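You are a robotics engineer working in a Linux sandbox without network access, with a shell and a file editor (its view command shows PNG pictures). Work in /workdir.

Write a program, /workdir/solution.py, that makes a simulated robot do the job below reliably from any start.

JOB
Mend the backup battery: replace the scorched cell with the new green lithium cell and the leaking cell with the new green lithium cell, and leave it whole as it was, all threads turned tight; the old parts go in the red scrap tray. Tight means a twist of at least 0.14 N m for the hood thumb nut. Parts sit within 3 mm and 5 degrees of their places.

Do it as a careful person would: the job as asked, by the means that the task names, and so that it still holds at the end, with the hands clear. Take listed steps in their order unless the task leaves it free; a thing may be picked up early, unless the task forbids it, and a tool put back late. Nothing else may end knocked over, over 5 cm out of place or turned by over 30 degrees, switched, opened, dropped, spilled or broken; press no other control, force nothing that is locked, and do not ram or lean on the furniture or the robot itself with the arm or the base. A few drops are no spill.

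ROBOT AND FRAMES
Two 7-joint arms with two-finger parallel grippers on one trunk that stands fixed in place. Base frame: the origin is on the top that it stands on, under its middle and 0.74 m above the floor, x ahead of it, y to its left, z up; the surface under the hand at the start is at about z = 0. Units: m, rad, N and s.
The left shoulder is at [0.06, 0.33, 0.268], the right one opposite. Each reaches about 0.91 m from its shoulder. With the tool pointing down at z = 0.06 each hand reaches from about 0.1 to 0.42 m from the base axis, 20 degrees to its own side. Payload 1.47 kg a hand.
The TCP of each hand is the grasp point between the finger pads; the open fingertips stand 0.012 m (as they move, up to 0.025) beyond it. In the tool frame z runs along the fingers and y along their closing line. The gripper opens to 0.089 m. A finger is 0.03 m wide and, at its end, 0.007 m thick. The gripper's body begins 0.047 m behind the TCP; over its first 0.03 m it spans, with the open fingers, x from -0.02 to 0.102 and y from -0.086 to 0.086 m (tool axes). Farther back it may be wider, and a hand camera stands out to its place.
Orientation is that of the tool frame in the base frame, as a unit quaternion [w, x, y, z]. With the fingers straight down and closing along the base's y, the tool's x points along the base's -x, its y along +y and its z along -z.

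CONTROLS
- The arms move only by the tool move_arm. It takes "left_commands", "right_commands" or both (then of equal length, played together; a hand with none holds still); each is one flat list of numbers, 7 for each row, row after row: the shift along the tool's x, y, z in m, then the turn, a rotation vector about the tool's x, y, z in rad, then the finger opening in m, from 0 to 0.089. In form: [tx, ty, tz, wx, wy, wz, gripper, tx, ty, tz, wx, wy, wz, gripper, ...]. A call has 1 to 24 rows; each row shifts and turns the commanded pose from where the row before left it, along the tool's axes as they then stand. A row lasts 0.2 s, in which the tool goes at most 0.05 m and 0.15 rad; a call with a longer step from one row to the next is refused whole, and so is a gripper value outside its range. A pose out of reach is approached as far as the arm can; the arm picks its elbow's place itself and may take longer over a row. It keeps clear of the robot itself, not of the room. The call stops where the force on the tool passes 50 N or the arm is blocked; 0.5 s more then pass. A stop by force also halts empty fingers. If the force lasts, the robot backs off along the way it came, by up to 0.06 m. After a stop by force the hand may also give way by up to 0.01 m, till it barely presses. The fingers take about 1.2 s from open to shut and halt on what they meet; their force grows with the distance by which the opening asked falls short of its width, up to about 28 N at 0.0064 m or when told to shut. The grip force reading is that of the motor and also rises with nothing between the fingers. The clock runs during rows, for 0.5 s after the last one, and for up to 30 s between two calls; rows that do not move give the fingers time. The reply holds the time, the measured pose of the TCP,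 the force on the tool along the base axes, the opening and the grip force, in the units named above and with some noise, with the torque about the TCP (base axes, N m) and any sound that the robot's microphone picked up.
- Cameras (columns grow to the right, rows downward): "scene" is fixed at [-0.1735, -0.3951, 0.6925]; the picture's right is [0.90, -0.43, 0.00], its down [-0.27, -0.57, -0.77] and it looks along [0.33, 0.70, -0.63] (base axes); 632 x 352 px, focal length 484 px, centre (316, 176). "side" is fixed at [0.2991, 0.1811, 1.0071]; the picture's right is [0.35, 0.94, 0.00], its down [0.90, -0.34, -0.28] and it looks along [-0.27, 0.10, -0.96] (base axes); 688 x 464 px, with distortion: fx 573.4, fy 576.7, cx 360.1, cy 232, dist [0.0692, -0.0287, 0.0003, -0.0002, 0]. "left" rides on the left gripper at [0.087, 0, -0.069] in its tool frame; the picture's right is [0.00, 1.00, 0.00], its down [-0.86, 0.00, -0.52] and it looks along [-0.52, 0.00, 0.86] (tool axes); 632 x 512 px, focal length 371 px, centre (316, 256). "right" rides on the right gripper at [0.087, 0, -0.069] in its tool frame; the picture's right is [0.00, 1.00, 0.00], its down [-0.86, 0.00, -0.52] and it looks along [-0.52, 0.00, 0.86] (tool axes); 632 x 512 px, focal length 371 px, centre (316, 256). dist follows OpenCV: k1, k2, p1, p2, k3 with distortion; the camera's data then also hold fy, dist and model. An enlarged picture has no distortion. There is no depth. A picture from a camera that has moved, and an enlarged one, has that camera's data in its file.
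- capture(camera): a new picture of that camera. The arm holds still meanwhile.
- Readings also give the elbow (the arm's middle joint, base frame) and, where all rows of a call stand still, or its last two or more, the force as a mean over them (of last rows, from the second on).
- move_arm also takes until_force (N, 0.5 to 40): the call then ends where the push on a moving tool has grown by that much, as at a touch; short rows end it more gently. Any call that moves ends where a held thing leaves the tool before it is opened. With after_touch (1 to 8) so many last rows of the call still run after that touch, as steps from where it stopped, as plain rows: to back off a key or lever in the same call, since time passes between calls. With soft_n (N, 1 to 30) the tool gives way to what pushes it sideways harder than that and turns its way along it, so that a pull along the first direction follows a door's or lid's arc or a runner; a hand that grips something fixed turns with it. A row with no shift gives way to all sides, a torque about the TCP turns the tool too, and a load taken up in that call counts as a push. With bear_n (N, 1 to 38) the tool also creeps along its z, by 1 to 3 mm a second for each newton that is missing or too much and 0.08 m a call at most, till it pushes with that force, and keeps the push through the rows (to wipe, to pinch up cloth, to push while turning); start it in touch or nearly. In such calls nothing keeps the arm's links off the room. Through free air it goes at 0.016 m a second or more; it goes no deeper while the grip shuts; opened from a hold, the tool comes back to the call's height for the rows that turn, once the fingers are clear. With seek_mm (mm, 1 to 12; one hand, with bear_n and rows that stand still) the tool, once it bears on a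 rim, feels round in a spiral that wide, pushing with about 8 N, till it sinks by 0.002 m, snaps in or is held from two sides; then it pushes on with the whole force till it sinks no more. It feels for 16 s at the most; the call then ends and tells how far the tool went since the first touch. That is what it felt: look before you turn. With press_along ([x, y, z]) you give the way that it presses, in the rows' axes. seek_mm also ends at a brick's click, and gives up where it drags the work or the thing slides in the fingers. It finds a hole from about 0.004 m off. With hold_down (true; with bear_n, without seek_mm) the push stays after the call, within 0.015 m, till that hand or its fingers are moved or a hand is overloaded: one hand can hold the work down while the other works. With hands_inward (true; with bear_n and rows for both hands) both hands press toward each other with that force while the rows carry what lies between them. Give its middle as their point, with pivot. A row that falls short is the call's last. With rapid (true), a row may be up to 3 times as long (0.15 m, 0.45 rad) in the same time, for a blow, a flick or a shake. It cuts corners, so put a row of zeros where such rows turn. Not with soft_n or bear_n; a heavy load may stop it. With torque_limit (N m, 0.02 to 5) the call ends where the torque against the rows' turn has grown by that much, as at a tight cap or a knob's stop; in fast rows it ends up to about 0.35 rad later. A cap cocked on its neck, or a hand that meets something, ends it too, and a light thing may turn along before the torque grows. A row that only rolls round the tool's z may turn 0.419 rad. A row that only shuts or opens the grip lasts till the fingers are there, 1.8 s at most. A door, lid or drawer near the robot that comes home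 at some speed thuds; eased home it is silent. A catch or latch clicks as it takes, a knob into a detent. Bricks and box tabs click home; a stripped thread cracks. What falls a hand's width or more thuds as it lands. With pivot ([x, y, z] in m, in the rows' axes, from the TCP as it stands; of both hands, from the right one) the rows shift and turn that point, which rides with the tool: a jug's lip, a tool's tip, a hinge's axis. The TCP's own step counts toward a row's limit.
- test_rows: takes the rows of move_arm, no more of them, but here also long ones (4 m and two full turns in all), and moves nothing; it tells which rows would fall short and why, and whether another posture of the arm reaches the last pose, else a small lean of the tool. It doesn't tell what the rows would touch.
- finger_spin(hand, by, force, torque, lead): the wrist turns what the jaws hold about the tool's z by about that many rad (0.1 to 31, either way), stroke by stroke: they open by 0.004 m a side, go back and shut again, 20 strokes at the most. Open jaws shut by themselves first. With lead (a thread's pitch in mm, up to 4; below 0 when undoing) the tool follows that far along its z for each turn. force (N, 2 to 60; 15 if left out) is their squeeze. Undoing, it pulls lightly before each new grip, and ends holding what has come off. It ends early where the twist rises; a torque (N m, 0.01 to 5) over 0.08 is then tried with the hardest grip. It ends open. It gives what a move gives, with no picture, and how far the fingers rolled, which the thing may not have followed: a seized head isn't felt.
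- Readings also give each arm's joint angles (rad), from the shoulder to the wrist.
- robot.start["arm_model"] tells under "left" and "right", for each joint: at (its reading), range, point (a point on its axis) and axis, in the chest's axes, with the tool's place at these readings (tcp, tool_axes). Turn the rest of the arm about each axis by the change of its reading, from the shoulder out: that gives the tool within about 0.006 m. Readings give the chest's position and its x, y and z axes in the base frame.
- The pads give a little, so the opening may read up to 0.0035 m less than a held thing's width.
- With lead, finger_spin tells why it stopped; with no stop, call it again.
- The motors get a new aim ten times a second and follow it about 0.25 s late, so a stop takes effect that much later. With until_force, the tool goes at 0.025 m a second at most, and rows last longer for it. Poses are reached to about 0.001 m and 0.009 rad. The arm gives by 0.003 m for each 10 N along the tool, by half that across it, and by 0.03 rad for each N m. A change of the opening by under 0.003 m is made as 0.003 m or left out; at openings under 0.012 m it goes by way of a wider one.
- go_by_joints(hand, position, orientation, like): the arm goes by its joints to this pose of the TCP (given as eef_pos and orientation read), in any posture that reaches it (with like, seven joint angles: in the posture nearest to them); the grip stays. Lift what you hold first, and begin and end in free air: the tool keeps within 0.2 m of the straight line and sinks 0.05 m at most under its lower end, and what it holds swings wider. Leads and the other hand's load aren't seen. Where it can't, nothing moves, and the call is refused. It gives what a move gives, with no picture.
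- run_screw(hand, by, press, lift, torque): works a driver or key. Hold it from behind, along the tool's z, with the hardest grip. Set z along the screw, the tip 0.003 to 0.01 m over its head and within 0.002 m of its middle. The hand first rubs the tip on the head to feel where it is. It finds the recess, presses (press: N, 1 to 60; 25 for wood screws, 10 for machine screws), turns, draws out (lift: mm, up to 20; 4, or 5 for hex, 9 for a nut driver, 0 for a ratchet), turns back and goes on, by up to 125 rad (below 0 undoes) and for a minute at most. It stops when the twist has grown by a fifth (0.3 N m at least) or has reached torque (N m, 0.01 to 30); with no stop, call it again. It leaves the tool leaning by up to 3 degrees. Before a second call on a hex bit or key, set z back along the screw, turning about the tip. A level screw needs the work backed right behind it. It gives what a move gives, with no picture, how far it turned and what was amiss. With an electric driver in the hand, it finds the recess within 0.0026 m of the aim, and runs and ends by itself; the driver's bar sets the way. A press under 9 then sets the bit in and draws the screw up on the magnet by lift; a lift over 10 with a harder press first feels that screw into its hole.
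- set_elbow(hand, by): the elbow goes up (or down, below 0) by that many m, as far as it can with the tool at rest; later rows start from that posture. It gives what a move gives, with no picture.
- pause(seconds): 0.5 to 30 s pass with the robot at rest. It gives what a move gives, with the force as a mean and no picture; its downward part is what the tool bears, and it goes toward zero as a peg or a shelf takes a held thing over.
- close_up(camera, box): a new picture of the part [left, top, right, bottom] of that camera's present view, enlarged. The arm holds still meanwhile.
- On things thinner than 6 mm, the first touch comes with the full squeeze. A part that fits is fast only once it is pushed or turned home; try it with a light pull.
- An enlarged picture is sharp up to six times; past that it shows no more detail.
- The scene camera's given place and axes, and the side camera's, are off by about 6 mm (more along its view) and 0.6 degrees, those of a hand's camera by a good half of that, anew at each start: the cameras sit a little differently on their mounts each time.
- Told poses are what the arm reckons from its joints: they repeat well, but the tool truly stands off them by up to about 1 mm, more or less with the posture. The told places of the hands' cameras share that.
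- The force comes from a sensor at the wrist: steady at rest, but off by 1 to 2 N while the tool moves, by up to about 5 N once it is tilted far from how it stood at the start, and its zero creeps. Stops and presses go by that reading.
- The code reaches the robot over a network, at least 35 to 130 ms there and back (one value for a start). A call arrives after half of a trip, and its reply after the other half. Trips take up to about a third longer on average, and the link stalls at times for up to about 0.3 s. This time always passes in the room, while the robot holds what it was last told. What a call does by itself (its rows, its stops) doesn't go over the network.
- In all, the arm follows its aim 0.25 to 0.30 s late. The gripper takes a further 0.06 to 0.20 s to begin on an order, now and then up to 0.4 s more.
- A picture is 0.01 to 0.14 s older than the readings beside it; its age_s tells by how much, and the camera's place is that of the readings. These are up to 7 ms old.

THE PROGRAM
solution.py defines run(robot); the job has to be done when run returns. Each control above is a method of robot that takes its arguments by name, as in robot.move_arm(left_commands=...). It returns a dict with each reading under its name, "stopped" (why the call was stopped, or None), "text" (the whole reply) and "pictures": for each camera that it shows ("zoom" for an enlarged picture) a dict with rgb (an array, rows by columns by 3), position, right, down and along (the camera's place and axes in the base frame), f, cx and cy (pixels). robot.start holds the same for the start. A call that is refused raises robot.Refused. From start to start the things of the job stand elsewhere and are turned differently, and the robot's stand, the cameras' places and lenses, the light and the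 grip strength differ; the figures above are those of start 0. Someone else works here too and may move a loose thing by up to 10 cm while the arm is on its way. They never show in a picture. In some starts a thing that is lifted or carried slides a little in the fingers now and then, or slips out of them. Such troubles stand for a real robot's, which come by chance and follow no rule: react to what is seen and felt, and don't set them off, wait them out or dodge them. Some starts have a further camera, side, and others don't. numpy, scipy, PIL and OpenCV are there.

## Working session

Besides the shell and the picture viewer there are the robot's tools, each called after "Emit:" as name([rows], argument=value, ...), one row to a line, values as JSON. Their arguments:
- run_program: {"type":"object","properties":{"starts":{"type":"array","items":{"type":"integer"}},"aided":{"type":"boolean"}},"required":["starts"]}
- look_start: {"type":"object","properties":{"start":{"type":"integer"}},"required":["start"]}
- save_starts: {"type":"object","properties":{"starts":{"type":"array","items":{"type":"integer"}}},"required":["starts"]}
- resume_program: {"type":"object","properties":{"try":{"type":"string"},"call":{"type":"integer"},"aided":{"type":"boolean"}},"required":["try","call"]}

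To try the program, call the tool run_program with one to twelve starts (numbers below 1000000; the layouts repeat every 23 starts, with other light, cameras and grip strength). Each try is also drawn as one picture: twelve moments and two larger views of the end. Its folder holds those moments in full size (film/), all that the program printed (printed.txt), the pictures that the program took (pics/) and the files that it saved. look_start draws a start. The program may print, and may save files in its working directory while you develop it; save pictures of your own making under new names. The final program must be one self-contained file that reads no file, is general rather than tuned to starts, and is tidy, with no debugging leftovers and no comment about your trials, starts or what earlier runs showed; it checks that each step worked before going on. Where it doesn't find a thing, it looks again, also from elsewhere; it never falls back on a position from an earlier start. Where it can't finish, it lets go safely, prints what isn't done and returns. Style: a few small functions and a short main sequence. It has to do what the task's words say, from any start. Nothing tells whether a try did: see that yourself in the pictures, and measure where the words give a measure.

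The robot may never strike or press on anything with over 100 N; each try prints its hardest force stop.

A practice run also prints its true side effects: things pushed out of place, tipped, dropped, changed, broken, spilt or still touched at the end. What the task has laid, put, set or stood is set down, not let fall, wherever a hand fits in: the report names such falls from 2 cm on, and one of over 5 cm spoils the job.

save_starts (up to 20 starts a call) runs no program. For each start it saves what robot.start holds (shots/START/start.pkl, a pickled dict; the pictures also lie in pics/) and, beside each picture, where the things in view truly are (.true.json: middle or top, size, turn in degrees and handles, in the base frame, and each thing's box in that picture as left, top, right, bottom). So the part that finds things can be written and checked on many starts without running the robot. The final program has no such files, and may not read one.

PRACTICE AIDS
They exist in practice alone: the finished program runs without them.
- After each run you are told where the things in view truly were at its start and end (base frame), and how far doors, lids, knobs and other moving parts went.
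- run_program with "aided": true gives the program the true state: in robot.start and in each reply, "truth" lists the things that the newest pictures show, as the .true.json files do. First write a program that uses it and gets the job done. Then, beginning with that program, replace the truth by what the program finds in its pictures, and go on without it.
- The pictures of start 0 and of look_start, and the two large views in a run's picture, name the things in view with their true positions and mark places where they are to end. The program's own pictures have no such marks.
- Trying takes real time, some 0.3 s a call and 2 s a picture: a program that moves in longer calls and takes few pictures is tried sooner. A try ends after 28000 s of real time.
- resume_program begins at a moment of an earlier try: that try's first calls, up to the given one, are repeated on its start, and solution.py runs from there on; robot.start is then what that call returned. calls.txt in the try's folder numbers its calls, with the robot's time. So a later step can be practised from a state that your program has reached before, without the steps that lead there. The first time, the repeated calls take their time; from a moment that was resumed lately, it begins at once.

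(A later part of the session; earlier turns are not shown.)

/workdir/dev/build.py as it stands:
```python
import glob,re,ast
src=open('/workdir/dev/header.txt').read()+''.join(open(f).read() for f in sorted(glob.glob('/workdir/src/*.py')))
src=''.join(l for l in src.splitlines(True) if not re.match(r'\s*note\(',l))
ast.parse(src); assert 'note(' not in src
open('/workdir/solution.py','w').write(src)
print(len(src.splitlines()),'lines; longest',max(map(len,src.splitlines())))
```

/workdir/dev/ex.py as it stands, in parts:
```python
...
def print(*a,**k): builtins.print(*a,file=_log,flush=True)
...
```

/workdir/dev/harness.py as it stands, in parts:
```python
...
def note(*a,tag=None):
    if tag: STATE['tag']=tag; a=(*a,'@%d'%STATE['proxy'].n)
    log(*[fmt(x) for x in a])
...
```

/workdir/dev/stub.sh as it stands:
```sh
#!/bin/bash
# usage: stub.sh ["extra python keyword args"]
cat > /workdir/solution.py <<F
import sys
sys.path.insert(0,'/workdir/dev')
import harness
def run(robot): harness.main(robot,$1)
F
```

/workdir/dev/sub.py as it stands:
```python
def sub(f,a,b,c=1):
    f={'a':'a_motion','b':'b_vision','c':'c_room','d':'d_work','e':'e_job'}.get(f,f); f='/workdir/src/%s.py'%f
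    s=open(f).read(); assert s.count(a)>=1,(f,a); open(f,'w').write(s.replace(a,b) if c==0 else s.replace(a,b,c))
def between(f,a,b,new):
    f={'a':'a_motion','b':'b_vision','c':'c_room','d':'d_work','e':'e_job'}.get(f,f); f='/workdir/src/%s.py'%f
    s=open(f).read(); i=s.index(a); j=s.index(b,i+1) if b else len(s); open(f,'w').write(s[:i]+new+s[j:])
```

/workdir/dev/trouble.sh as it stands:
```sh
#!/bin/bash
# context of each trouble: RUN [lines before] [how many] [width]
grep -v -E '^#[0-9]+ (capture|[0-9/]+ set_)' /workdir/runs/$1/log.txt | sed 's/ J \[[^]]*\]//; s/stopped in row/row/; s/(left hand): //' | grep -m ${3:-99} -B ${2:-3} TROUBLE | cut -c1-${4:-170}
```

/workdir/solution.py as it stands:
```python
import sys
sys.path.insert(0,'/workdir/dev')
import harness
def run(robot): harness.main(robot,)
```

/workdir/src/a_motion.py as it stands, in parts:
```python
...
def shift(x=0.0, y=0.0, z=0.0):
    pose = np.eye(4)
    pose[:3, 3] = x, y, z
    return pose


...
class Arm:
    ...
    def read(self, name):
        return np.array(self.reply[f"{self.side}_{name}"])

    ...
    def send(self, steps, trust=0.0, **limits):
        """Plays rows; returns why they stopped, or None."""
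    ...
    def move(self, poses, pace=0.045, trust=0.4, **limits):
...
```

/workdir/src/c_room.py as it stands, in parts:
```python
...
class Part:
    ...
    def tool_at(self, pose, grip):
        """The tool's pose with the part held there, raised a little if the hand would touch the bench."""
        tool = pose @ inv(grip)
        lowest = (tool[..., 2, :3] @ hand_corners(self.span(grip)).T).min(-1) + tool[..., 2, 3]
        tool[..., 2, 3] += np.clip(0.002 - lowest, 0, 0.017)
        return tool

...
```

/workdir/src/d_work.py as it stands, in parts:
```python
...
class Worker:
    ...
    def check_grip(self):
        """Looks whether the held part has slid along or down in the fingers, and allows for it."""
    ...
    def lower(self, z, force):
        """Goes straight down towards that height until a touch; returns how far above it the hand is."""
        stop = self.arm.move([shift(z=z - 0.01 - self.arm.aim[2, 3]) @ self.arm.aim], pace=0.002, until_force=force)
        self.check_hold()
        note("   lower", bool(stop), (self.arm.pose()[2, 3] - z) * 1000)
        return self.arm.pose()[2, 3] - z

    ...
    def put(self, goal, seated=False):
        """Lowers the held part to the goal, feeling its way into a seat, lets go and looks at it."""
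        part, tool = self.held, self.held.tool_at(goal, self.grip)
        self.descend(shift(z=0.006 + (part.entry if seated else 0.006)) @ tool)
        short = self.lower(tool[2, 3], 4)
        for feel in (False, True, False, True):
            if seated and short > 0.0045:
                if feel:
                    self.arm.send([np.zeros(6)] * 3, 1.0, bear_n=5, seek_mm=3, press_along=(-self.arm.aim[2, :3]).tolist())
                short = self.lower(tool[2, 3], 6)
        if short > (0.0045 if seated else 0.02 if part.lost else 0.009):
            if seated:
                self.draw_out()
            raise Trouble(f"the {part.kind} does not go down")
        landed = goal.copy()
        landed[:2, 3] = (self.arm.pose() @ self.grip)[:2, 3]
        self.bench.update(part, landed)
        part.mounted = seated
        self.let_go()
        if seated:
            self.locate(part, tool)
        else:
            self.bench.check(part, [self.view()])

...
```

```bash
cd /workdir && awk '/===== mount hood 0/,/===== mount nut 0/' runs/050_start139/log.txt | grep -v -E '^#[0-9]+ (capture|[0-9/]+ set_)' | sed 's/ J \[[^]]*\]//; s/stopped in row/row/; s/(left hand): //' | grep -v -E "^#.* move l [0-9]+  p" | cut -c1-150 | head -70
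```

```text
===== mount hood 0 @863
confirm hood 0.819 [-0.0466 -0.0978 -0.0885] [0.1279 -0.0561 0.0234] 91.930
#880 867/727 move l 24 {'until_force': 4} p [0.128, -0.056, 0.0487] F [-1.0, -0.6, -0.1] Tz 0.02 w 0.068 
#881 869/728 move l 2 {'until_force': 4} p [0.1277, -0.0562, 0.0287] F [-1.1, -0.6, -0.1] Tz 0.02 w 0.068 
   arrived [0.07 0.18 -0.39 -4.27 1.34 -0.26]
   between 0.805
#885 874/730 move l 2 {'until_force': 12} p [0.1275, -0.0556, 0.0412] F [-0.7, -0.5, -0.8] Tz 0.02 w 0.052 
confirm battery 0.517 [-0.1829 -0.3641 -0.4394] [0.2785 0.0773 -0.0004] 114.270
   grip hood 0.610 0.766 [-0.30 0.47 4.91]
   SLID
#897 888/744 move l 3 {'until_force': 4} p [0.2787, 0.0774, 0.126] F [-0.9, -0.4, -1.0] Tz 0.02 w 0.052 
   arrived [-0.49 0.28 0.19 1.99 1.39 -1.27]
#899 892/747 move l 17 {'until_force': 4} p [0.279, 0.0775, 0.1092] F [-0.7, -0.3, -0.9] Tz 0.02 w 0.052 STOP row 11 the force on the tool changed by 
   lower True 5.307
#900 893/748 move l 8 {'until_force': 6} p [0.2794, 0.0771, 0.1092] F [-0.9, 0.0, 1.0] Tz 0.01 w 0.052 STOP row 3 the force on the tool changed by as 
   lower True 5.307
#901 910/770 move l 3 {'bear_n': 5, 'seek_mm': 3} p [0.2687, 0.0817, 0.1099] F [2.5, -2.6, -2.1] Tz 0.11 w 0.052  the left tool went since the first t
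#902 912/772 move l 9 {'until_force': 6} p [0.2688, 0.0817, 0.1091] F [0.5, -3.4, -1.0] Tz 0.04 w 0.052 STOP row 4 the force on the tool changed by as
   lower True 5.207
#903 913/773 move l 8 {'until_force': 6} p [0.2687, 0.0817, 0.1091] F [0.2, -3.5, -0.9] Tz 0.04 w 0.052 STOP row 3 the force on the tool changed by as
   lower True 5.207
#904 930/792 move l 3 {'bear_n': 5, 'seek_mm': 3} p [0.2642, 0.0851, 0.1089] F [2.7, -0.8, 1.0] Tz -0.23 w 0.052  the left tool went since the first t
#905 931/793 move l 8 {'until_force': 6} p [0.2646, 0.0853, 0.1088] F [0.0, -0.2, 0.2] Tz -0.17 w 0.052 STOP row 3 the force on the tool changed by as
   lower True 4.907
#906 933/795 move l 3 {'until_force': 12} p [0.2634, 0.086, 0.1366] F [-0.6, -0.4, -0.6] Tz 0.02 w 0.052 
TROUBLE the hood does not go down 
===== mount hood 1 @907
#909 937/797 move l 4 {'until_force': 12} p [0.2634, 0.086, 0.1715] F [-0.9, -0.4, -0.9] Tz 0.02 w 0.052 
   grip hood 0.532 0.740 [-0.29 -0.13 4.22]
   SLID
   grip hood 0.784 0.784 [0.4149 -0.0152 -0.1581]
#917 944/804 move l 2 {'until_force': 4} p [0.3084, 0.2316, 0.0496] F [-0.7, -0.2, -0.7] Tz 0.02 w 0.052 
   arrived [-0.10 0.25 -0.18 -0.78 1.37 0.57]
#919 948/806 move l 12 {'until_force': 4} p [0.3084, 0.2319, 0.0381] F [-1.3, -0.5, -0.8] Tz 0.03 w 0.052 STOP row 8 the force on the tool changed by 
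   lower True 0.579
#921 951/807 move l 5 {'until_force': 12} p [0.3085, 0.2318, 0.0782] F [-0.6, -0.7, -0.6] Tz 0.03 w 0.0684 
confirm hood 0.839 [0.2875 -0.1541 0.4951] [0.3080 0.2321 0.0235] 114.511
in seat? hood 0.132 [2.64 7.76 -0.86]
in seat? nut 0.103 [-7.93 3.00 -6.00]
in seat? nut 0.114 [-2.69 1.53 -6.00]
confirm battery 0.387 [-10.58 4.00 2.00] [0.2679 0.0813 0.0016] 115.042
confirm tray 0.790 [0.4960 -0.5035 -0.2782] [0.2640 -0.1270 0.0253] -83.364
confirm holder 0.738 [-0.1565 0.1444 -0.3483] [0.1709 0.3190 0.0168] -64.018
confirm hood 0.808 [-0.2559 0.0654 -0.6341] [0.3077 0.2322 0.0229] 114.383
confirm nut 0.608 [-0.4271 0.1995 -0.4237] [0.1981 -0.0201 0.0131] 112.825
confirm nut 0.684 [-0.2902 0.2205 -0.1640] [0.1512 0.0885 0.0133] 112.983
confirm old cell 0.415 [-0.5207 0.0422 -0.4499] [0.2872 -0.1230 0.0682] 150.000
confirm old cell 0.592 [-0.3168 -0.1663 -0.2614] [0.2609 -0.1074 0.0686] 90.000
find battery (263 86 53 up1.0: 0.46) (263 86 53 up1.0: 0.46) (263 86 53 up1.0: 0.46) (264 85 53 up1.0: 0.45) (259 95 53 up1.0: 0.28) (269 79 67 up1.0:
confirm battery 0.567 [0.0000 0.0000 0.0000] [0.2634 0.0857 -0.0009] 114.279
confirm hood 0.831 [0.2616 -0.3516 0.5488] [0.3080 0.2318 0.0234] 114.531
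#976 1030/868 move l 5 {'until_force': 4} p [0.3078, 0.2309, 0.0285] F [-1.2, 0.1, -0.7] Tz 0.03 w 0.068 
   arrived [0.85 0.17 -0.29 0.48 4.45 0.63]
   between 0.807
#980 1035/871 move l 2 {'until_force': 12} p [0.308, 0.231, 0.0406] F [-1.1, -0.4, -1.0] Tz 0.02 w 0.052 
confirm battery 0.483 [0.51 -0.68 1.26] [0.2639 0.0850 0.0003] 114.027
   grip hood 0.762 0.762 [-0.2265 0.5178 0.0202]
#992 1050/883 move l 3 {'until_force': 4} p [0.2647, 0.0839, 0.1218] F [-1.1, -0.1, -0.9] Tz 0.03 w 0.052 
   arrived [0.38 -0.22 -0.10 2.69 7.80 3.49]
#994 1053/884 move l 17 {'until_force': 4} p [0.2648, 0.0843, 0.1142] F [-1.2, 0.2, -1.2] Tz 0.07 w 0.052 STOP row 6 the force on the tool changed by 
   lower True 14.500
#995 1056/886 move l 13 {'until_force': 6} p [0.2646, 0.0843, 0.1003] F [-1.1, -0.5, 0.1] Tz 0.07 w 0.052 STOP row 10 the force on the tool changed by
   lower True 0.600
#997 1059/887 move l 5 {'until_force': 12} p [0.2644, 0.0841, 0.1407] F [-0.8, -0.3, -0.2] Tz 0.03 w 0.068 
confirm battery 0.481 [-0.2771 0.6301 -0.4121] [0.2636 0.0857 -0.0001] 113.967
confirm hood 0.703 [0.2780 -0.0854 0.1845] [0.2639 0.0856 0.0941] 113.801
rss 307 cpu 108
===== mount nut 0 @1003
```

```bash
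cd /workdir && for r in runs/0[45][04]_*; do awk '/=====/{t=$2" "$3" "$4} /lower/{ if (t ~ /^mount/) printf "%s:%.1f ", substr(t,7,4), $3}' $r/log.txt; echo; done | cut -c1-200
```

```text
new :-0.1 new :0.6 boar:1.4 hood:0.3 nut :5.8 nut :5.4 nut :-2.2 nut :0.5 
new :15.2 new :-0.5 new :0.1 boar:2.6 hood:0.3 nut :-0.6 nut :2.9 
new :0.3 new :15.9 new :-1.3 boar:31.0 boar:0.3 hood:15.4 hood:0.3 nut :7.7 nut :7.8 nut :-0.2 nut :7.9 nut :7.9 nut :-0.5 
new :0.0 new :15.9 new :0.0 boar:1.1 hood:1.0 nut :7.3 nut :7.3 nut :-1.2 nut :2.0 nut :1.2 

new :15.2 new :-0.5 new :-0.5 boar:0.6 hood:0.4 hood:-0.8 nut :7.0 nut :-0.3 nut :0.7 
new :0.1 new :-0.0 boar:0.7 hood:0.6 nut :7.5 nut :0.2 nut :6.9 nut :-0.2 
new :-0.1 
new :0.3 new :15.3 new :-0.4 boar:29.2 boar:0.3 hood:1.4 nut :8.1 nut :8.1 nut :-0.2 nut :0.8 
new :16.5 new :0.1 new :1.1 boar:0.6 hood:5.3 hood:5.3 hood:5.2 hood:5.2 hood:4.9 hood:0.6 hood:14.5 hood:0.6 nut :8.8 nut :0.9 nut :-0.4 
new :-0.1 new :-0.0 new :-0.5 new :16.1 new :0.4 boar:0.5 hood:15.5 hood:0.4 nut :0.7 nut :7.8 nut :0.5 
new :0.4 new :15.1 new :-0.6 boar:-0.8 boar:0.2 hood:0.5 nut :-0.2 nut :-0.9 

new :-1.1 new :-0.9 boar:2.0 hood:15.3 hood:14.7 hood:-0.1 nut :-0.5 nut :-0.5 
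new :-0.5 new :0.2 new :0.8 boar:0.1 hood:16.3 hood:16.1 hood:0.2 nut :0.5 nut :0.3 
new :0.6 new :16.7 new :0.4 boar:0.3 hood:15.1 hood:0.3 nut :8.0 nut :8.1 nut :0.2 nut :7.7 nut :7.7 nut :-0.6 
```

```bash
cd /workdir && PYTHONPATH=dev python3 - <<'E'
from sub import *
sub('d','''                if feel:
                    self.arm.send(''','''                if feel and self.check_grip():
                    tool = part.tool_at(goal, self.grip)
                elif feel:
                    self.arm.send(''')
E
sed -n '/def put(self/,/def options/p' src/d_work.py; dev/stub.sh
```

```text
    def put(self, goal, seated=False):
        """Lowers the held part to the goal, feeling its way into a seat, lets go and looks at it."""
        part, tool = self.held, self.held.tool_at(goal, self.grip)
        self.descend(shift(z=0.006 + (part.entry if seated else 0.006)) @ tool)
        short = self.lower(tool[2, 3], 4)
        for feel in (False, True, False, True):
            if seated and short > 0.0045:
                if feel and self.check_grip():
                    tool = part.tool_at(goal, self.grip)
                elif feel:
                    self.arm.send([np.zeros(6)] * 3, 1.0, bear_n=5, seek_mm=3, press_along=(-self.arm.aim[2, :3]).tolist())
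                short = self.lower(tool[2, 3], 6)
        if short > (0.0045 if seated else 0.02 if part.lost else 0.009):
            if seated:
                self.draw_out()
            raise Trouble(f"the {part.kind} does not go down")
        landed = goal.copy()
        landed[:2, 3] = (self.arm.pose() @ self.grip)[:2, 3]
        self.bench.update(part, landed)
        part.mounted = seated
        self.let_go()
        if seated:
            self.locate(part, tool)
        else:
            self.bench.check(part, [self.view()])

    def options(self, goals, grips, margin):
```

Emit:
run_program(starts=[142,312,314,356,336,330,316,305], aided=true)

```text
start 142: the program ran to its end; ended at 1335 s after 1084 calls; force stops 0; side effects: none; picture: runs/054_start142/film.png
truly, at the start (base frame, m): backup battery base middle [0.302, 0.164, 0.054], turned -113.0 degrees; green lithium cell middle [0.319, 0.206, 0.043], turned -113.0 degrees; green lithium cell middle [0.179, 0.318, 0.039], turned -107.0 degrees; green lithium cell middle [0.296, 0.15, 0.043], turned -113.0 degrees; green lithium cell middle [0.235, 0.285, 0.033], turned -89.0 degrees; red contact board middle [0.302, 0.164, 0.083], turned -113.0 degrees; grey battery hood middle [0.302, 0.164, 0.082], turned -113.0 degrees; hood thumb nut middle [0.33, 0.232, 0.1], turned -113.0 degrees; hood thumb nut middle [0.273, 0.096, 0.1], turned -113.0 degrees; scorched cell middle [0.308, 0.178, 0.043], turned -113.0 degrees; leaking cell middle [0.284, 0.122, 0.043], turned -113.0 degrees; red scrap tray top [0.217, -0.063, 0.004], turned 12.0 degrees; battery leaflet middle [0.504, 0.09, 0.133], turned -88.0 degrees; blue cloth middle [0.43, 0.425, 0.022], its own corners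 [[0.35, 0.465, 0.009], [0.375, 0.435, 0.001], [0.477, 0.326, 0.001], [0.423, 0.507, 0.006]], 21% lying open; red scrap tray middle [0.217, -0.063, 0.014], turned -168.0 degrees; six pole terminal middle [0.188, 0.202, 0.011], turned -92.0 degrees
truly, at the end (base frame, m): backup battery base middle [0.303, 0.164, 0.054], turned -112.0 degrees; green lithium cell middle [0.319, 0.206, 0.043], turned -112.0 degrees; green lithium cell middle [0.286, 0.123, 0.043], turned 133.0 degrees; green lithium cell middle [0.297, 0.15, 0.043], turned -112.0 degrees; green lithium cell middle [0.308, 0.179, 0.043], turned 171.0 degrees; red contact board middle [0.303, 0.165, 0.083], turned -112.0 degrees; grey battery hood middle [0.303, 0.164, 0.082], turned -112.0 degrees; hood thumb nut middle [0.33, 0.233, 0.1], turned -177.0 degrees; hood thumb nut middle [0.275, 0.096, 0.1], turned 26.0 degrees; scorched cell middle [0.212, -0.039, 0.037], turned -90.0 degrees; leaking cell middle [0.235, -0.06, 0.037], turned -61.0 degrees; red scrap tray top [0.217, -0.063, 0.004], turned 12.0 degrees; battery leaflet middle [0.504, 0.09, 0.133], turned -88.0 degrees; folded teal t-shirt middle [0.293, -0.511, 0.031], turned -89.0 degrees; six pole terminal middle [0.188, 0.202, 0.011], turned -92.0 degrees; folded teal t-shirt middle [0.302, -0.506, 0.01], turned -91.0 degrees
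The battery is mended.

start 312: the program ran to its end; ended at 1225 s after 971 calls; force stops 0; side effects: none; picture: runs/054_start312/film.png
truly, at the start (base frame, m): backup battery base middle [0.272, 0.181, 0.054], turned -53.0 degrees; green lithium cell middle [0.245, 0.217, 0.043], turned -53.0 degrees; green lithium cell middle [0.224, 0.42, 0.033], turned 68.0 degrees; green lithium cell middle [0.281, 0.169, 0.043], turned -53.0 degrees; green lithium cell middle [0.145, 0.495, 0.033], turned 104.0 degrees; red contact board middle [0.272, 0.181, 0.083], turned -53.0 degrees; grey battery hood middle [0.272, 0.181, 0.082], turned -53.0 degrees; hood thumb nut middle [0.227, 0.24, 0.1], turned -53.0 degrees; hood thumb nut middle [0.316, 0.121, 0.1], turned -53.0 degrees; scorched cell middle [0.263, 0.193, 0.043], turned -53.0 degrees; leaking cell middle [0.299, 0.145, 0.043], turned -53.0 degrees; red scrap tray top [0.189, -0.031, 0.004], turned 68.0 degrees; blue cloth middle [0.431, 0.525, 0.022], its own corners [[0.35, 0.564, 0.009], [0.375, 0.534, 0.001], [0.477, 0.426, 0.001], [0.423, 0.607, 0.006]], 21% lying open; battery leaflet middle [0.491, 0.188, 0.133], turned -92.0 degrees; teal t-shirt middle [0.479, -0.183, 0.035], its own corners (two of the hem, then the upper outer ends) [[0.56, -0.188, 0.002], [0.484, -0.206, 0.001], [0.463, -0.085, 0.001], [0.54, -0.256, 0.003]], the middle of its top edge [0.387, -0.131, 0.002], 17% lying open; new cell holder middle [0.156, 0.394, 0.01], turned -100.0 degrees
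truly, at the end (base frame, m): backup battery base middle [0.271, 0.183, 0.054], turned -55.0 degrees; green lithium cell middle [0.246, 0.22, 0.043], turned -55.0 degrees; green lithium cell middle [0.263, 0.195, 0.043], turned -20.0 degrees; green lithium cell middle [0.28, 0.17, 0.043], turned -55.0 degrees; green lithium cell middle [0.297, 0.146, 0.043], turned -10.0 degrees; red contact board middle [0.272, 0.183, 0.083], turned -55.0 degrees; grey battery hood middle [0.272, 0.183, 0.082], turned -55.0 degrees; hood thumb nut middle [0.229, 0.244, 0.1], turned 111.0 degrees; hood thumb nut middle [0.314, 0.122, 0.1], turned 110.0 degrees; scorched cell middle [0.166, -0.022, 0.037], turned -90.0 degrees; leaking cell middle [0.211, -0.04, 0.037], turned -60.0 degrees; red scrap tray top [0.189, -0.031, 0.004], turned 68.0 degrees; six pole terminal middle [0.188, 0.302, 0.011], turned -92.0 degrees; folded teal t-shirt middle [0.293, -0.411, 0.031], turned -89.0 degrees; folded teal t-shirt middle [0.301, -0.406, 0.01], turned -91.0 degrees; new cell holder middle [0.156, 0.394, 0.01], turned -100.0 degrees
take off board: the board has left the fingers
The battery is mended.

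start 314: the program ran to its end; ended at 1402 s after 1102 calls; force stops 0; side effects: none; picture: runs/054_start314/film.png
truly, at the start (base frame, m): backup battery base middle [0.281, 0.09, 0.054], turned -72.0 degrees; green lithium cell middle [0.267, 0.133, 0.043], turned -72.0 degrees; green lithium cell middle [0.15, 0.251, 0.009], turned -79.0 degrees; green lithium cell middle [0.286, 0.076, 0.043], turned -72.0 degrees; green lithium cell middle [0.25, 0.392, 0.009], turned 165.0 degrees; red contact board middle [0.281, 0.09, 0.083], turned -72.0 degrees; grey battery hood middle [0.281, 0.09, 0.082], turned -72.0 degrees; hood thumb nut middle [0.258, 0.161, 0.1], turned -72.0 degrees; hood thumb nut middle [0.304, 0.02, 0.1], turned -72.0 degrees; scorched cell middle [0.276, 0.105, 0.043], turned -72.0 degrees; leaking cell middle [0.295, 0.047, 0.043], turned -72.0 degrees; red scrap tray top [0.236, -0.091, 0.004], turned 87.0 degrees; battery leaflet middle [0.478, 0.089, 0.133], turned -95.0 degrees; blue cloth middle [0.43, 0.425, 0.022], its own corners [[0.35, 0.465, 0.009], [0.375, 0.435, 0.001], [0.477, 0.326, 0.001], [0.423, 0.507, 0.006]], 21% lying open; red scrap tray middle [0.236, -0.091, 0.014], turned -93.0 degrees; six pole terminal middle [0.188, 0.202, 0.011], turned -92.0 degrees
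truly, at the end (base frame, m): backup battery base middle [0.282, 0.092, 0.054], turned -73.0 degrees; green lithium cell middle [0.268, 0.134, 0.043], turned -73.0 degrees; green lithium cell middle [0.295, 0.049, 0.043], turned 17.0 degrees; green lithium cell middle [0.286, 0.077, 0.043], turned -73.0 degrees; green lithium cell middle [0.277, 0.106, 0.043], turned 25.0 degrees; red contact board middle [0.282, 0.091, 0.083], turned -72.0 degrees; grey battery hood middle [0.282, 0.092, 0.082], turned -73.0 degrees; hood thumb nut middle [0.26, 0.162, 0.1], turned -104.0 degrees; hood thumb nut middle [0.304, 0.021, 0.1], turned -161.0 degrees; scorched cell middle [0.237, -0.072, 0.037], turned -90.0 degrees; leaking cell middle [0.262, -0.092, 0.037], turned -60.0 degrees; red scrap tray top [0.236, -0.091, 0.004], turned 87.0 degrees; six pole terminal middle [0.188, 0.202, 0.011], turned -92.0 degrees; folded teal t-shirt middle [0.293, -0.511, 0.031], turned -89.0 degrees; new cell holder middle [0.216, 0.309, 0.01], turned -96.0 degrees; folded teal t-shirt middle [0.302, -0.506, 0.01], turned -91.0 degrees
stand up spares: the new cell is not where it should be
The battery is mended.

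start 356: the program ran to its end; ended at 1372 s after 1031 calls; force stops 0; side effects: none; picture: runs/054_start356/film.png
truly, at the start (base frame, m): backup battery base middle [0.191, 0.165, 0.054], turned -95.0 degrees; green lithium cell middle [0.181, 0.496, 0.033], turned -46.0 degrees; green lithium cell middle [0.206, 0.443, 0.039], turned -56.0 degrees; red contact board middle [0.191, 0.165, 0.083], turned -95.0 degrees; grey battery hood middle [0.191, 0.165, 0.082], turned -95.0 degrees; hood thumb nut middle [0.198, 0.239, 0.1], turned -95.0 degrees; hood thumb nut middle [0.184, 0.092, 0.1], turned -95.0 degrees; red scrap tray top [0.196, -0.011, 0.004], turned 77.0 degrees; battery leaflet middle [0.472, 0.161, 0.133], turned -104.0 degrees; blue cloth middle [0.43, 0.525, 0.022], its own corners [[0.35, 0.565, 0.009], [0.375, 0.535, 0.001], [0.477, 0.426, 0.001], [0.423, 0.607, 0.006]], 21% lying open; red scrap tray middle [0.196, -0.011, 0.014], turned -103.0 degrees; new cell holder middle [0.21, 0.395, 0.01], turned -72.0 degrees; teal t-shirt middle [0.479, -0.183, 0.035], its own corners (two of the hem, then the upper outer ends) [[0.56, -0.187, 0.002], [0.484, -0.206, 0.001], [0.463, -0.084, 0.001], [0.54, -0.256, 0.003]], the middle of its top edge [0.387, -0.13, 0.002], 17% lying open; six pole terminal middle [0.188, 0.302, 0.011], turned -92.0 degrees; relay box middle [0.228, -0.198, 0.013], turned -90.0 degrees
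truly, at the end (base frame, m): backup battery base middle [0.191, 0.165, 0.054], turned -95.0 degrees; green lithium cell middle [0.187, 0.121, 0.043], turned 169.0 degrees; green lithium cell middle [0.192, 0.18, 0.043], turned 173.0 degrees; red contact board middle [0.19, 0.166, 0.083], turned -95.0 degrees; grey battery hood middle [0.191, 0.166, 0.082], turned -95.0 degrees; hood thumb nut middle [0.198, 0.239, 0.1], turned 81.0 degrees; hood thumb nut middle [0.184, 0.092, 0.1], turned 53.0 degrees; scorched cell middle [0.201, 0.007, 0.037], turned -91.0 degrees; leaking cell middle [0.191, -0.031, 0.037], turned -90.0 degrees; red scrap tray top [0.196, -0.011, 0.004], turned 77.0 degrees; folded teal t-shirt middle [0.293, -0.411, 0.031], turned -89.0 degrees; folded teal t-shirt middle [0.301, -0.406, 0.01], turned -91.0 degrees; six pole terminal middle [0.188, 0.302, 0.011], turned -92.0 degrees; battery leaflet middle [0.472, 0.161, 0.133], turned -104.0 degrees; red scrap tray middle [0.196, -0.011, 0.014], turned -103.0 degrees; new cell holder middle [0.21, 0.395, 0.01], turned -72.0 degrees
mount nut: the nut is not where it should be
The battery is mended.

start 336: the program ran to its end; ended at 1452 s after 1325 calls; force stops 0; side effects: none; picture: runs/054_start336/film.png
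truly, at the start (base frame, m): backup battery base middle [0.222, 0.178, 0.054], turned -64.0 degrees; green lithium cell middle [0.202, 0.219, 0.043], turned -64.0 degrees; green lithium cell middle [0.153, 0.416, 0.039], turned 163.0 degrees; green lithium cell middle [0.229, 0.165, 0.043], turned -64.0 degrees; green lithium cell middle [0.238, 0.422, 0.033], turned -40.0 degrees; red contact board middle [0.222, 0.178, 0.083], turned -64.0 degrees; grey battery hood middle [0.222, 0.178, 0.082], turned -64.0 degrees; hood thumb nut middle [0.189, 0.245, 0.1], turned -64.0 degrees; hood thumb nut middle [0.255, 0.112, 0.1], turned -64.0 degrees; scorched cell middle [0.215, 0.192, 0.043], turned -64.0 degrees; leaking cell middle [0.242, 0.138, 0.043], turned -64.0 degrees; red scrap tray top [0.21, -0.031, 0.004], turned 68.0 degrees; battery leaflet middle [0.467, 0.191, 0.133], turned -90.0 degrees; blue cloth middle [0.43, 0.525, 0.022], its own corners [[0.35, 0.565, 0.009], [0.375, 0.535, 0.001], [0.477, 0.426, 0.001], [0.423, 0.607, 0.006]], 21% lying open; teal t-shirt middle [0.479, -0.183, 0.035], its own corners (two of the hem, then the upper outer ends) [[0.56, -0.187, 0.002], [0.484, -0.206, 0.001], [0.463, -0.084, 0.001], [0.54, -0.256, 0.003]], the middle of its top edge [0.387, -0.13, 0.002], 17% lying open; red scrap tray middle [0.21, -0.031, 0.014], turned -112.0 degrees
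truly, at the end (base frame, m): backup battery base middle [0.222, 0.178, 0.054], turned -64.0 degrees; green lithium cell middle [0.202, 0.217, 0.043], turned -64.0 degrees; green lithium cell middle [0.242, 0.137, 0.043], turned 45.0 degrees; green lithium cell middle [0.229, 0.164, 0.043], turned -63.0 degrees; green lithium cell middle [0.216, 0.191, 0.043], turned -140.0 degrees; red contact board middle [0.222, 0.177, 0.083], turned -64.0 degrees; grey battery hood middle [0.222, 0.178, 0.082], turned -63.0 degrees; hood thumb nut middle [0.189, 0.244, 0.1], turned 88.0 degrees; hood thumb nut middle [0.255, 0.111, 0.1], turned 90.0 degrees; scorched cell middle [0.187, -0.021, 0.037], turned -96.0 degrees; leaking cell middle [0.204, -0.05, 0.037], turned -89.0 degrees; red scrap tray top [0.21, -0.031, 0.004], turned 68.0 degrees; folded teal t-shirt middle [0.293, -0.411, 0.031], turned -89.0 degrees; battery leaflet middle [0.467, 0.191, 0.133], turned -90.0 degrees; folded teal t-shirt middle [0.301, -0.406, 0.01], turned -91.0 degrees; six pole terminal middle [0.188, 0.302, 0.011], turned -92.0 degrees
mount new cell: the new cell has slid in the fingers
The battery is mended.

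start 330: the program ran to its end; ended at 1229 s after 1227 calls; force stops 0; side effects: none; picture: runs/054_start330/film.png
truly, at the start (base frame, m): backup battery base middle [0.286, 0.42, 0.054], turned -79.0 degrees; green lithium cell middle [0.277, 0.464, 0.043], turned -79.0 degrees; green lithium cell middle [0.153, 0.492, 0.033], turned 146.0 degrees; green lithium cell middle [0.289, 0.405, 0.043], turned -79.0 degrees; green lithium cell middle [0.181, 0.372, 0.039], turned -134.0 degrees; red contact board middle [0.286, 0.42, 0.083], turned -79.0 degrees; grey battery hood middle [0.286, 0.42, 0.082], turned -79.0 degrees; hood thumb nut middle [0.272, 0.493, 0.1], turned -79.0 degrees; hood thumb nut middle [0.301, 0.347, 0.1], turned -79.0 degrees; scorched cell middle [0.283, 0.435, 0.043], turned -79.0 degrees; leaking cell middle [0.295, 0.376, 0.043], turned -79.0 degrees; red scrap tray top [0.188, 0.007, 0.004], turned 88.0 degrees; battery leaflet middle [0.474, 0.155, 0.133], turned -85.0 degrees; teal t-shirt middle [0.479, -0.183, 0.035], its own corners (two of the hem, then the upper outer ends) [[0.56, -0.187, 0.002], [0.484, -0.206, 0.001], [0.463, -0.084, 0.001], [0.54, -0.256, 0.003]], the middle of its top edge [0.387, -0.13, 0.002], 17% lying open; white key switch middle [0.149, 0.969, 0.017], turned -90.0 degrees; orange key switch middle [0.191, 0.969, 0.017], turned -90.0 degrees
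truly, at the end (base frame, m): backup battery base middle [0.283, 0.42, 0.054], turned -78.0 degrees; green lithium cell middle [0.274, 0.464, 0.043], turned -78.0 degrees; green lithium cell middle [0.292, 0.376, 0.043], turned 2.0 degrees; green lithium cell middle [0.286, 0.405, 0.043], turned -78.0 degrees; green lithium cell middle [0.28, 0.435, 0.043], turned -7.0 degrees; red contact board middle [0.283, 0.42, 0.083], turned -78.0 degrees; grey battery hood middle [0.283, 0.42, 0.082], turned -78.0 degrees; hood thumb nut middle [0.268, 0.492, 0.1], turned 82.0 degrees; hood thumb nut middle [0.298, 0.348, 0.1], turned 96.0 degrees; red scrap tray top [0.188, 0.007, 0.004], turned 88.0 degrees; folded teal t-shirt middle [0.293, -0.411, 0.031], turned -89.0 degrees; battery leaflet middle [0.474, 0.155, 0.133], turned -85.0 degrees; folded teal t-shirt middle [0.301, -0.406, 0.01], turned -91.0 degrees; six pole terminal middle [0.188, 0.302, 0.011], turned -92.0 degrees; blue cloth middle [0.43, 0.525, 0.022], its own corners [[0.35, 0.565, 0.009], [0.375, 0.535, 0.001], [0.477, 0.426, 0.001], [0.423, 0.607, 0.006]], 21% lying open; new cell holder middle [0.181, 0.419, 0.01], turned -89.0 degrees
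The battery is mended.

start 316: the program ran to its end; ended at 1640 s after 1305 calls; force stops 0; side effects: none; picture: runs/054_start316/film.png
truly, at the start (base frame, m): backup battery base middle [0.288, 0.159, 0.054], turned -91.0 degrees; green lithium cell middle [0.289, 0.204, 0.043], turned -91.0 degrees; green lithium cell middle [0.192, 0.228, 0.009], turned 118.0 degrees; green lithium cell middle [0.288, 0.144, 0.043], turned -91.0 degrees; green lithium cell middle [0.241, 0.288, 0.009], turned 16.0 degrees; red contact board middle [0.288, 0.159, 0.083], turned -91.0 degrees; grey battery hood middle [0.288, 0.159, 0.082], turned -91.0 degrees; hood thumb nut middle [0.289, 0.233, 0.1], turned -91.0 degrees; hood thumb nut middle [0.287, 0.085, 0.1], turned -91.0 degrees; scorched cell middle [0.288, 0.174, 0.043], turned -91.0 degrees; leaking cell middle [0.287, 0.114, 0.043], turned -91.0 degrees; red scrap tray top [0.135, -0.041, 0.004], turned -176.0 degrees; battery leaflet middle [0.438, 0.058, 0.133], turned -90.0 degrees; blue cloth middle [0.431, 0.425, 0.022], its own corners [[0.35, 0.464, 0.009], [0.375, 0.434, 0.001], [0.477, 0.326, 0.001], [0.423, 0.507, 0.006]], 21% lying open; new cell holder middle [0.209, 0.365, 0.01], turned -74.0 degrees; six pole terminal middle [0.192, 0.194, 0.011], turned -95.0 degrees
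truly, at the end (base frame, m): backup battery base middle [0.288, 0.156, 0.054], turned -94.0 degrees; green lithium cell middle [0.292, 0.201, 0.043], turned -94.0 degrees; green lithium cell middle [0.29, 0.171, 0.043], turned 175.0 degrees; green lithium cell middle [0.287, 0.142, 0.043], turned -94.0 degrees; green lithium cell middle [0.284, 0.112, 0.043], turned -150.0 degrees; red contact board middle [0.289, 0.156, 0.083], turned -94.0 degrees; grey battery hood middle [0.288, 0.157, 0.082], turned -94.0 degrees; hood thumb nut middle [0.294, 0.23, 0.1], turned -141.0 degrees; hood thumb nut middle [0.283, 0.083, 0.1], turned 144.0 degrees; scorched cell middle [0.132, -0.017, 0.037], turned -90.0 degrees; leaking cell middle [0.152, -0.04, 0.037], turned -60.0 degrees; red scrap tray top [0.135, -0.041, 0.004], turned -176.0 degrees; battery leaflet middle [0.438, 0.058, 0.133], turned -90.0 degrees; six pole terminal middle [0.192, 0.194, 0.011], turned -95.0 degrees; folded teal t-shirt middle [0.293, -0.511, 0.031], turned -89.0 degrees; folded teal t-shirt middle [0.301, -0.506, 0.01], turned -91.0 degrees
take off board: the board has left the fingers
mount new cell: the new cell has slid in the fingers
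The battery is mended.

start 305: the program ran to its end; ended at 1334 s after 1040 calls; force stops 0; side effects: none; picture: runs/054_start305/film.png
truly, at the start (base frame, m): backup battery base middle [0.259, 0.248, 0.054], turned -92.0 degrees; green lithium cell middle [0.261, 0.293, 0.043], turned -92.0 degrees; green lithium cell middle [0.119, 0.514, 0.009], turned 68.0 degrees; green lithium cell middle [0.259, 0.233, 0.043], turned -92.0 degrees; green lithium cell middle [0.227, 0.385, 0.033], turned -119.0 degrees; red contact board middle [0.259, 0.248, 0.083], turned -92.0 degrees; grey battery hood middle [0.259, 0.248, 0.082], turned -92.0 degrees; hood thumb nut middle [0.262, 0.322, 0.1], turned -92.0 degrees; hood thumb nut middle [0.257, 0.174, 0.1], turned -92.0 degrees; scorched cell middle [0.26, 0.263, 0.043], turned -92.0 degrees; leaking cell middle [0.258, 0.203, 0.043], turned -92.0 degrees; red scrap tray top [0.25, 0.061, 0.004], turned -102.0 degrees; blue cloth middle [0.431, 0.525, 0.022], its own corners [[0.35, 0.564, 0.009], [0.375, 0.534, 0.001], [0.477, 0.426, 0.001], [0.423, 0.607, 0.006]], 21% lying open; battery leaflet middle [0.482, 0.199, 0.133], turned -96.0 degrees; teal t-shirt middle [0.479, -0.183, 0.035], its own corners (two of the hem, then the upper outer ends) [[0.56, -0.188, 0.002], [0.484, -0.206, 0.001], [0.463, -0.085, 0.001], [0.54, -0.256, 0.003]], the middle of its top edge [0.387, -0.131, 0.002], 17% lying open; red scrap tray middle [0.25, 0.061, 0.014], turned 78.0 degrees
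truly, at the end (base frame, m): backup battery base middle [0.26, 0.25, 0.054], turned -94.0 degrees; green lithium cell middle [0.263, 0.295, 0.043], turned -94.0 degrees; green lithium cell middle [0.261, 0.265, 0.043], turned -48.0 degrees; green lithium cell middle [0.259, 0.235, 0.043], turned -94.0 degrees; green lithium cell middle [0.258, 0.205, 0.043], turned 129.0 degrees; red contact board middle [0.26, 0.25, 0.083], turned -94.0 degrees; grey battery hood middle [0.26, 0.25, 0.082], turned -94.0 degrees; hood thumb nut middle [0.265, 0.324, 0.1], turned 53.0 degrees; hood thumb nut middle [0.255, 0.176, 0.1], turned 42.0 degrees; scorched cell middle [0.225, 0.064, 0.037], turned -89.0 degrees; leaking cell middle [0.248, 0.042, 0.037], turned -60.0 degrees; red scrap tray top [0.25, 0.061, 0.004], turned -102.0 degrees; six pole terminal middle [0.188, 0.302, 0.011], turned -92.0 degrees; folded teal t-shirt middle [0.293, -0.411, 0.031], turned -89.0 degrees; folded teal t-shirt middle [0.301, -0.406, 0.01], turned -91.0 degrees; new cell holder middle [0.169, 0.439, 0.01], turned -107.0 degrees
take off board: the board has left the fingers
The battery is mended.
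```

```bash
cd /workdir; dev/trouble.sh 054_start314 4 1 170; dev/trouble.sh 054_start356 4 1 170; grep -A22 -m1 TROUBLE runs/054_start356/log.txt | grep -E "find|confirm nut" | cut -c1-150;  for r in runs/05[04]_*; do grep twists $r/log.txt | awk '{printf "%s/%s ", $(NF-1), $NF}'; echo -n "| "; done; echo; grep -h -E "^(find|confirm) (nut|new cell)" runs/054_start356/log.txt | cut -c1-110 | tail -22
```

```text
   lower True 3.058
#132 206/374 move l 1  p [0.3094, 0.2631, 0.0612] F [0.2, 0.6, -0.1] Tz 0.04 w 0.0348 
#133 208/375 move l 5 {'until_force': 12} p [0.3094, 0.2635, 0.1014] F [0.4, 0.5, 0.1] Tz 0.01 w 0.0348 
confirm new cell 0.301 [-1.55 -2.05 -0.49] [0.2947 0.2418 0.0645] -124.297
TROUBLE the new cell is not where it should be 
#809 1071/1149 move l 1  p [0.2367, 0.1379, 0.1667] F [-0.9, -0.3, -0.5] Tz 0.02 w 0.0376 
#811 1074/1150 move l 9  p [0.2813, 0.3397, 0.0686] F [-1.1, -0.2, -0.5] Tz 0.02 w 0.0376 
#815 1077/1152 move l 4  p [0.2673, 0.3867, 0.0685] F [-1.0, -0.4, -0.8] Tz 0.01 w 0.0376 
confirm nut 0.060 [-5.03 -5.34 1.12] [0.2914 0.2859 0.0146] -163.128
TROUBLE the nut is not where it should be 
0.2300/0.2300] 0.2300/0.2700] | 0.2300/0.2200] 0.2400/0.3900] | 0.2200/0.2600] 0.3100/0.2400] | 0.3500/0.2700] 0.2600/0.3200] | | 0.2200/0.2700] 0.2200/0.2200] | 0.2700/0.2900] 0.2400/0.2900] | 0.2400/0.3200] 0.2700/0.3900] | 0.2500/0.2200] 0.2700/0.2800] | 0.2400/0.2400] 0.2400/0.2600] | 0.2200/0.2400] 0.2300/0.2900] | 0.2600/0.2700] 0.2500/0.3100] | 0.2200/0.2700] 0.2600/0.3200] | 0.2300/0.3100] 0.2900/0.2700] | 0.2200/0.2200] 0.2500/0.2600] | 0.2200/0.2600] 0.2900/0.2800] | 
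confirm new cell 0.472 [0.0000 0.0000 0.0000] [0.1821 0.4955 0.0641] -101.633
confirm nut 0.614 [-0.0594 -0.2887 -0.4157] [0.2702 0.1016 0.1070] 107.245
confirm nut 0.741 [0.3775 -0.3911 0.4893] [0.1523 0.1107 0.0135] 109.854
confirm nut 0.647 [-0.0239 0.0206 -0.2586] [0.2240 0.2420 0.1073] 108.201
confirm nut 0.776 [0.4058 -0.4410 0.4826] [0.2964 0.2912 0.0135] -163.128
confirm new cell 0.717 [0.42 0.83 0.73] [0.2065 0.4427 0.0708] -144.176
confirm new cell 0.616 [0.2752 0.0231 -0.1234] [0.2429 0.1853 0.0747] 108.434
confirm new cell 0.667 [0.0501 0.5067 0.4536] [0.1821 0.4961 0.0645] -101.633
confirm new cell 0.624 [0.2197 -0.0170 0.0093] [0.2617 0.1285 0.0742] 108.467
confirm nut 0.760 [-0.5036 -0.0777 -0.1326] [0.1518 0.1107 0.0134] 109.854
confirm nut 0.755 [0.0000 0.0000 0.0000] [0.2712 0.1005 0.1122] 108.233
confirm nut 0.696 [0.1199 0.2934 0.3350] [0.2710 0.1010 0.1123] 108.280
confirm nut 0.641 [-0.3287 -0.1409 -0.1600] [0.2698 0.0998 0.1072] 102.779
confirm nut 0.060 [-5.03 -5.34 1.12] [0.2914 0.2859 0.0146] -163.128
confirm nut 0.066 [0.03 2.27 0.87] [0.2964 0.2935 0.0144] -163.128
find nut (275 354 7 up1.0: 0.56) (275 354 10 up-1.0: 0.48) (275 355 9 up0.0: 0.33) (279 355 19 up0.0: 0.31) (2
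confirm nut 0.617 [-0.0083 -0.0175 -0.0855] [0.2748 0.3541 0.0131] 172.841
confirm nut 0.742 [0.3013 0.6296 -0.2579] [0.2751 0.3547 0.0129] 172.841
confirm nut 0.728 [0.0480 0.1015 0.0043] [0.2751 0.3548 0.0129] 172.841
confirm nut 0.748 [-0.2898 0.0577 -0.2858] [0.2407 0.2449 0.1118] 101.294
confirm nut 0.750 [-0.2388 -0.2736 -0.4348] [0.2406 0.2451 0.1120] 101.285
confirm nut 0.678 [-0.4390 -0.4639 -0.6868] [0.2401 0.2457 0.1071] 100.841
```

```bash
cd /workdir && cp -r src /tmp/src_054 && python3 dev/build.py && (python3 -m pyflakes solution.py 2>&1 | head; python3 - <<'E'
import ast,re,collections
src=open('/workdir/solution.py').read(); t=ast.parse(src)
# names defined but never used
names=collections.Counter(re.findall(r'[A-Za-z_]\w*',src))
for n in ast.walk(t):
    if isinstance(n,(ast.FunctionDef,ast.ClassDef)) and names[n.name]<2: print('unused def',n.name)
    if isinstance(n,ast.FunctionDef):
        st={x.id for x in ast.walk(n) if isinstance(x,ast.Name) and isinstance(x.ctx,ast.Store)}|{a.arg for a in n.args.args}
        ld={x.id for x in ast.walk(n) if isinstance(x,ast.Name) and isinstance(x.ctx,ast.Load)}
        if st-ld-{'_','self'}: print(n.name,st-ld)
for n in t.body:
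    if isinstance(n,ast.Assign):
        for x in ast.walk(n):
            if isinstance(x,ast.Name) and isinstance(x.ctx,ast.Store) and names[x.id]<2: print('unused',x.id)
L=[(n.end_lineno-n.lineno+1,n.name) for n in ast.walk(t) if isinstance(n,ast.FunctionDef)]
print(len(L),sorted(L)[-8:])
print([l for l in src.splitlines() if l.lstrip().startswith('#')])
print([i+1 for i,l in enumerate(src.splitlines()) if len(l)>132])
E
)
```

```text
1418 lines; longest 146
python3.13: No module named pyflakes
unused def run
lower {'stop'}
157 [(20, 'fit'), (20, 'survey'), (20, 'tighten'), (21, 'calibrate'), (21, 'take_stock'), (24, 'scrap'), (25, 'put'), (27, 'turn_over')]
['# Colour classes: least and greatest log(red/green), log(green/blue) and log brightness.', '# The parts, each in its own frame: origin in the middle of its top, x along its length.', '# kind: marks, body, height of the grip, width between the fingers, depth to which it is threaded on or in', "# Grips of a lying cell or nut: the hand's yaw against its top end, the tilt, the distance from that end and an offset."]
[633, 756, 757, 777, 797, 850, 1157, 1234, 1275, 1316]
```

```bash
cd /workdir && PYTHONPATH=dev python3 - <<'E'
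from sub import *
sub('d','        stop = self.arm.move([shift(z=z - 0.01','        self.arm.move([shift(z=z - 0.01')
sub('d','note("   lower", bool(stop), ','note("   lower", True, ')
E
awk 'length>130 && !/^ *note\(/ {print FILENAME":"FNR": "$0}' src/*.py
```

```text
src/b_vision.py:141:         return cv2.remap(colour, np.float32(self.project(points)[None]), None, cv2.INTER_LINEAR, borderMode=cv2.BORDER_REPLICATE)[0]
src/c_room.py:211:         return np.array([(heights[self.room.cells(there)] - there[:, 2]).max() for there in (apply(pose, points) for pose in poses)])
src/d_work.py:24:     ends = itertools.product((np.pi / 2, -np.pi / 2), (0, 0.14, -0.14, 0.28, -0.28, 0.44, -0.6, -0.8, -0.96), [-part.centre[2]], (0, 0.01, -0.01))
src/d_work.py:25:     raising, sides, ends = ([lying_grasp(part, pose, *grip) for grip in grips] for grips in (RAISING_GRIPS[part.shape], sides, ends))
src/d_work.py:45:             for tool in sorted((frame @ tool_pose((0, 0, 0), 0, tilt) @ shift(off * edge, 0, -PAD) for frame in frames), key=awkwardness)]
src/d_work.py:65:         wide, close = (self.bench.overlap(np.vstack([self.hand(), self.load()]), poses, margin, self.held) for margin in (0.024, 0.008))
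src/d_work.py:119:         hidden = [apply(self.arm.pose(), points) for points in [*finger_boxes(self.arm.read("gripper_width")), *hidden] if len(points)]
src/e_job.py:100:     goal = max(spins(shift(0.3, 0.27, 0.3) @ turn(z=np.pi / 2) @ part.flipped, 2), key=lambda goal: (goal @ inv(worker.grip))[1, 0])
src/e_job.py:105:     end = tool_pose(apply(part.pose, np.array([0, 0, -0.008 * (part.kind == "hood")])) - (0, part.high[0], 0), -np.pi / 2, -np.pi / 2)
src/e_job.py:183:         return worker.margin > 0 and tool[2, 2] < -0.999 and part.pose[2, 2] > 0.999 and radius(tool[:3, 3], part.pose[:2, 3]) < 0.008
src/e_job.py:224:     goal = worker.reachable([sorted((battery.pose @ seat for seat in seats), key=lambda goal: awkwardness(goal @ inv(worker.grip)))])
src/e_job.py:265:     views = worker.views_from([frame @ tool_pose((0.02, y, z), 0) for z in (0.18, 0.24) for frame in frames for y in (0.03, -0.03)], 2)
src/e_job.py:335:     arm.move([shift(z=0.36 - arm.aim[2, 3]) @ arm.aim, tool_pose((0.36, -0.2, 0.36), -0.6), tool_pose((0.32, -0.42, 0.36), -1.57)])
```

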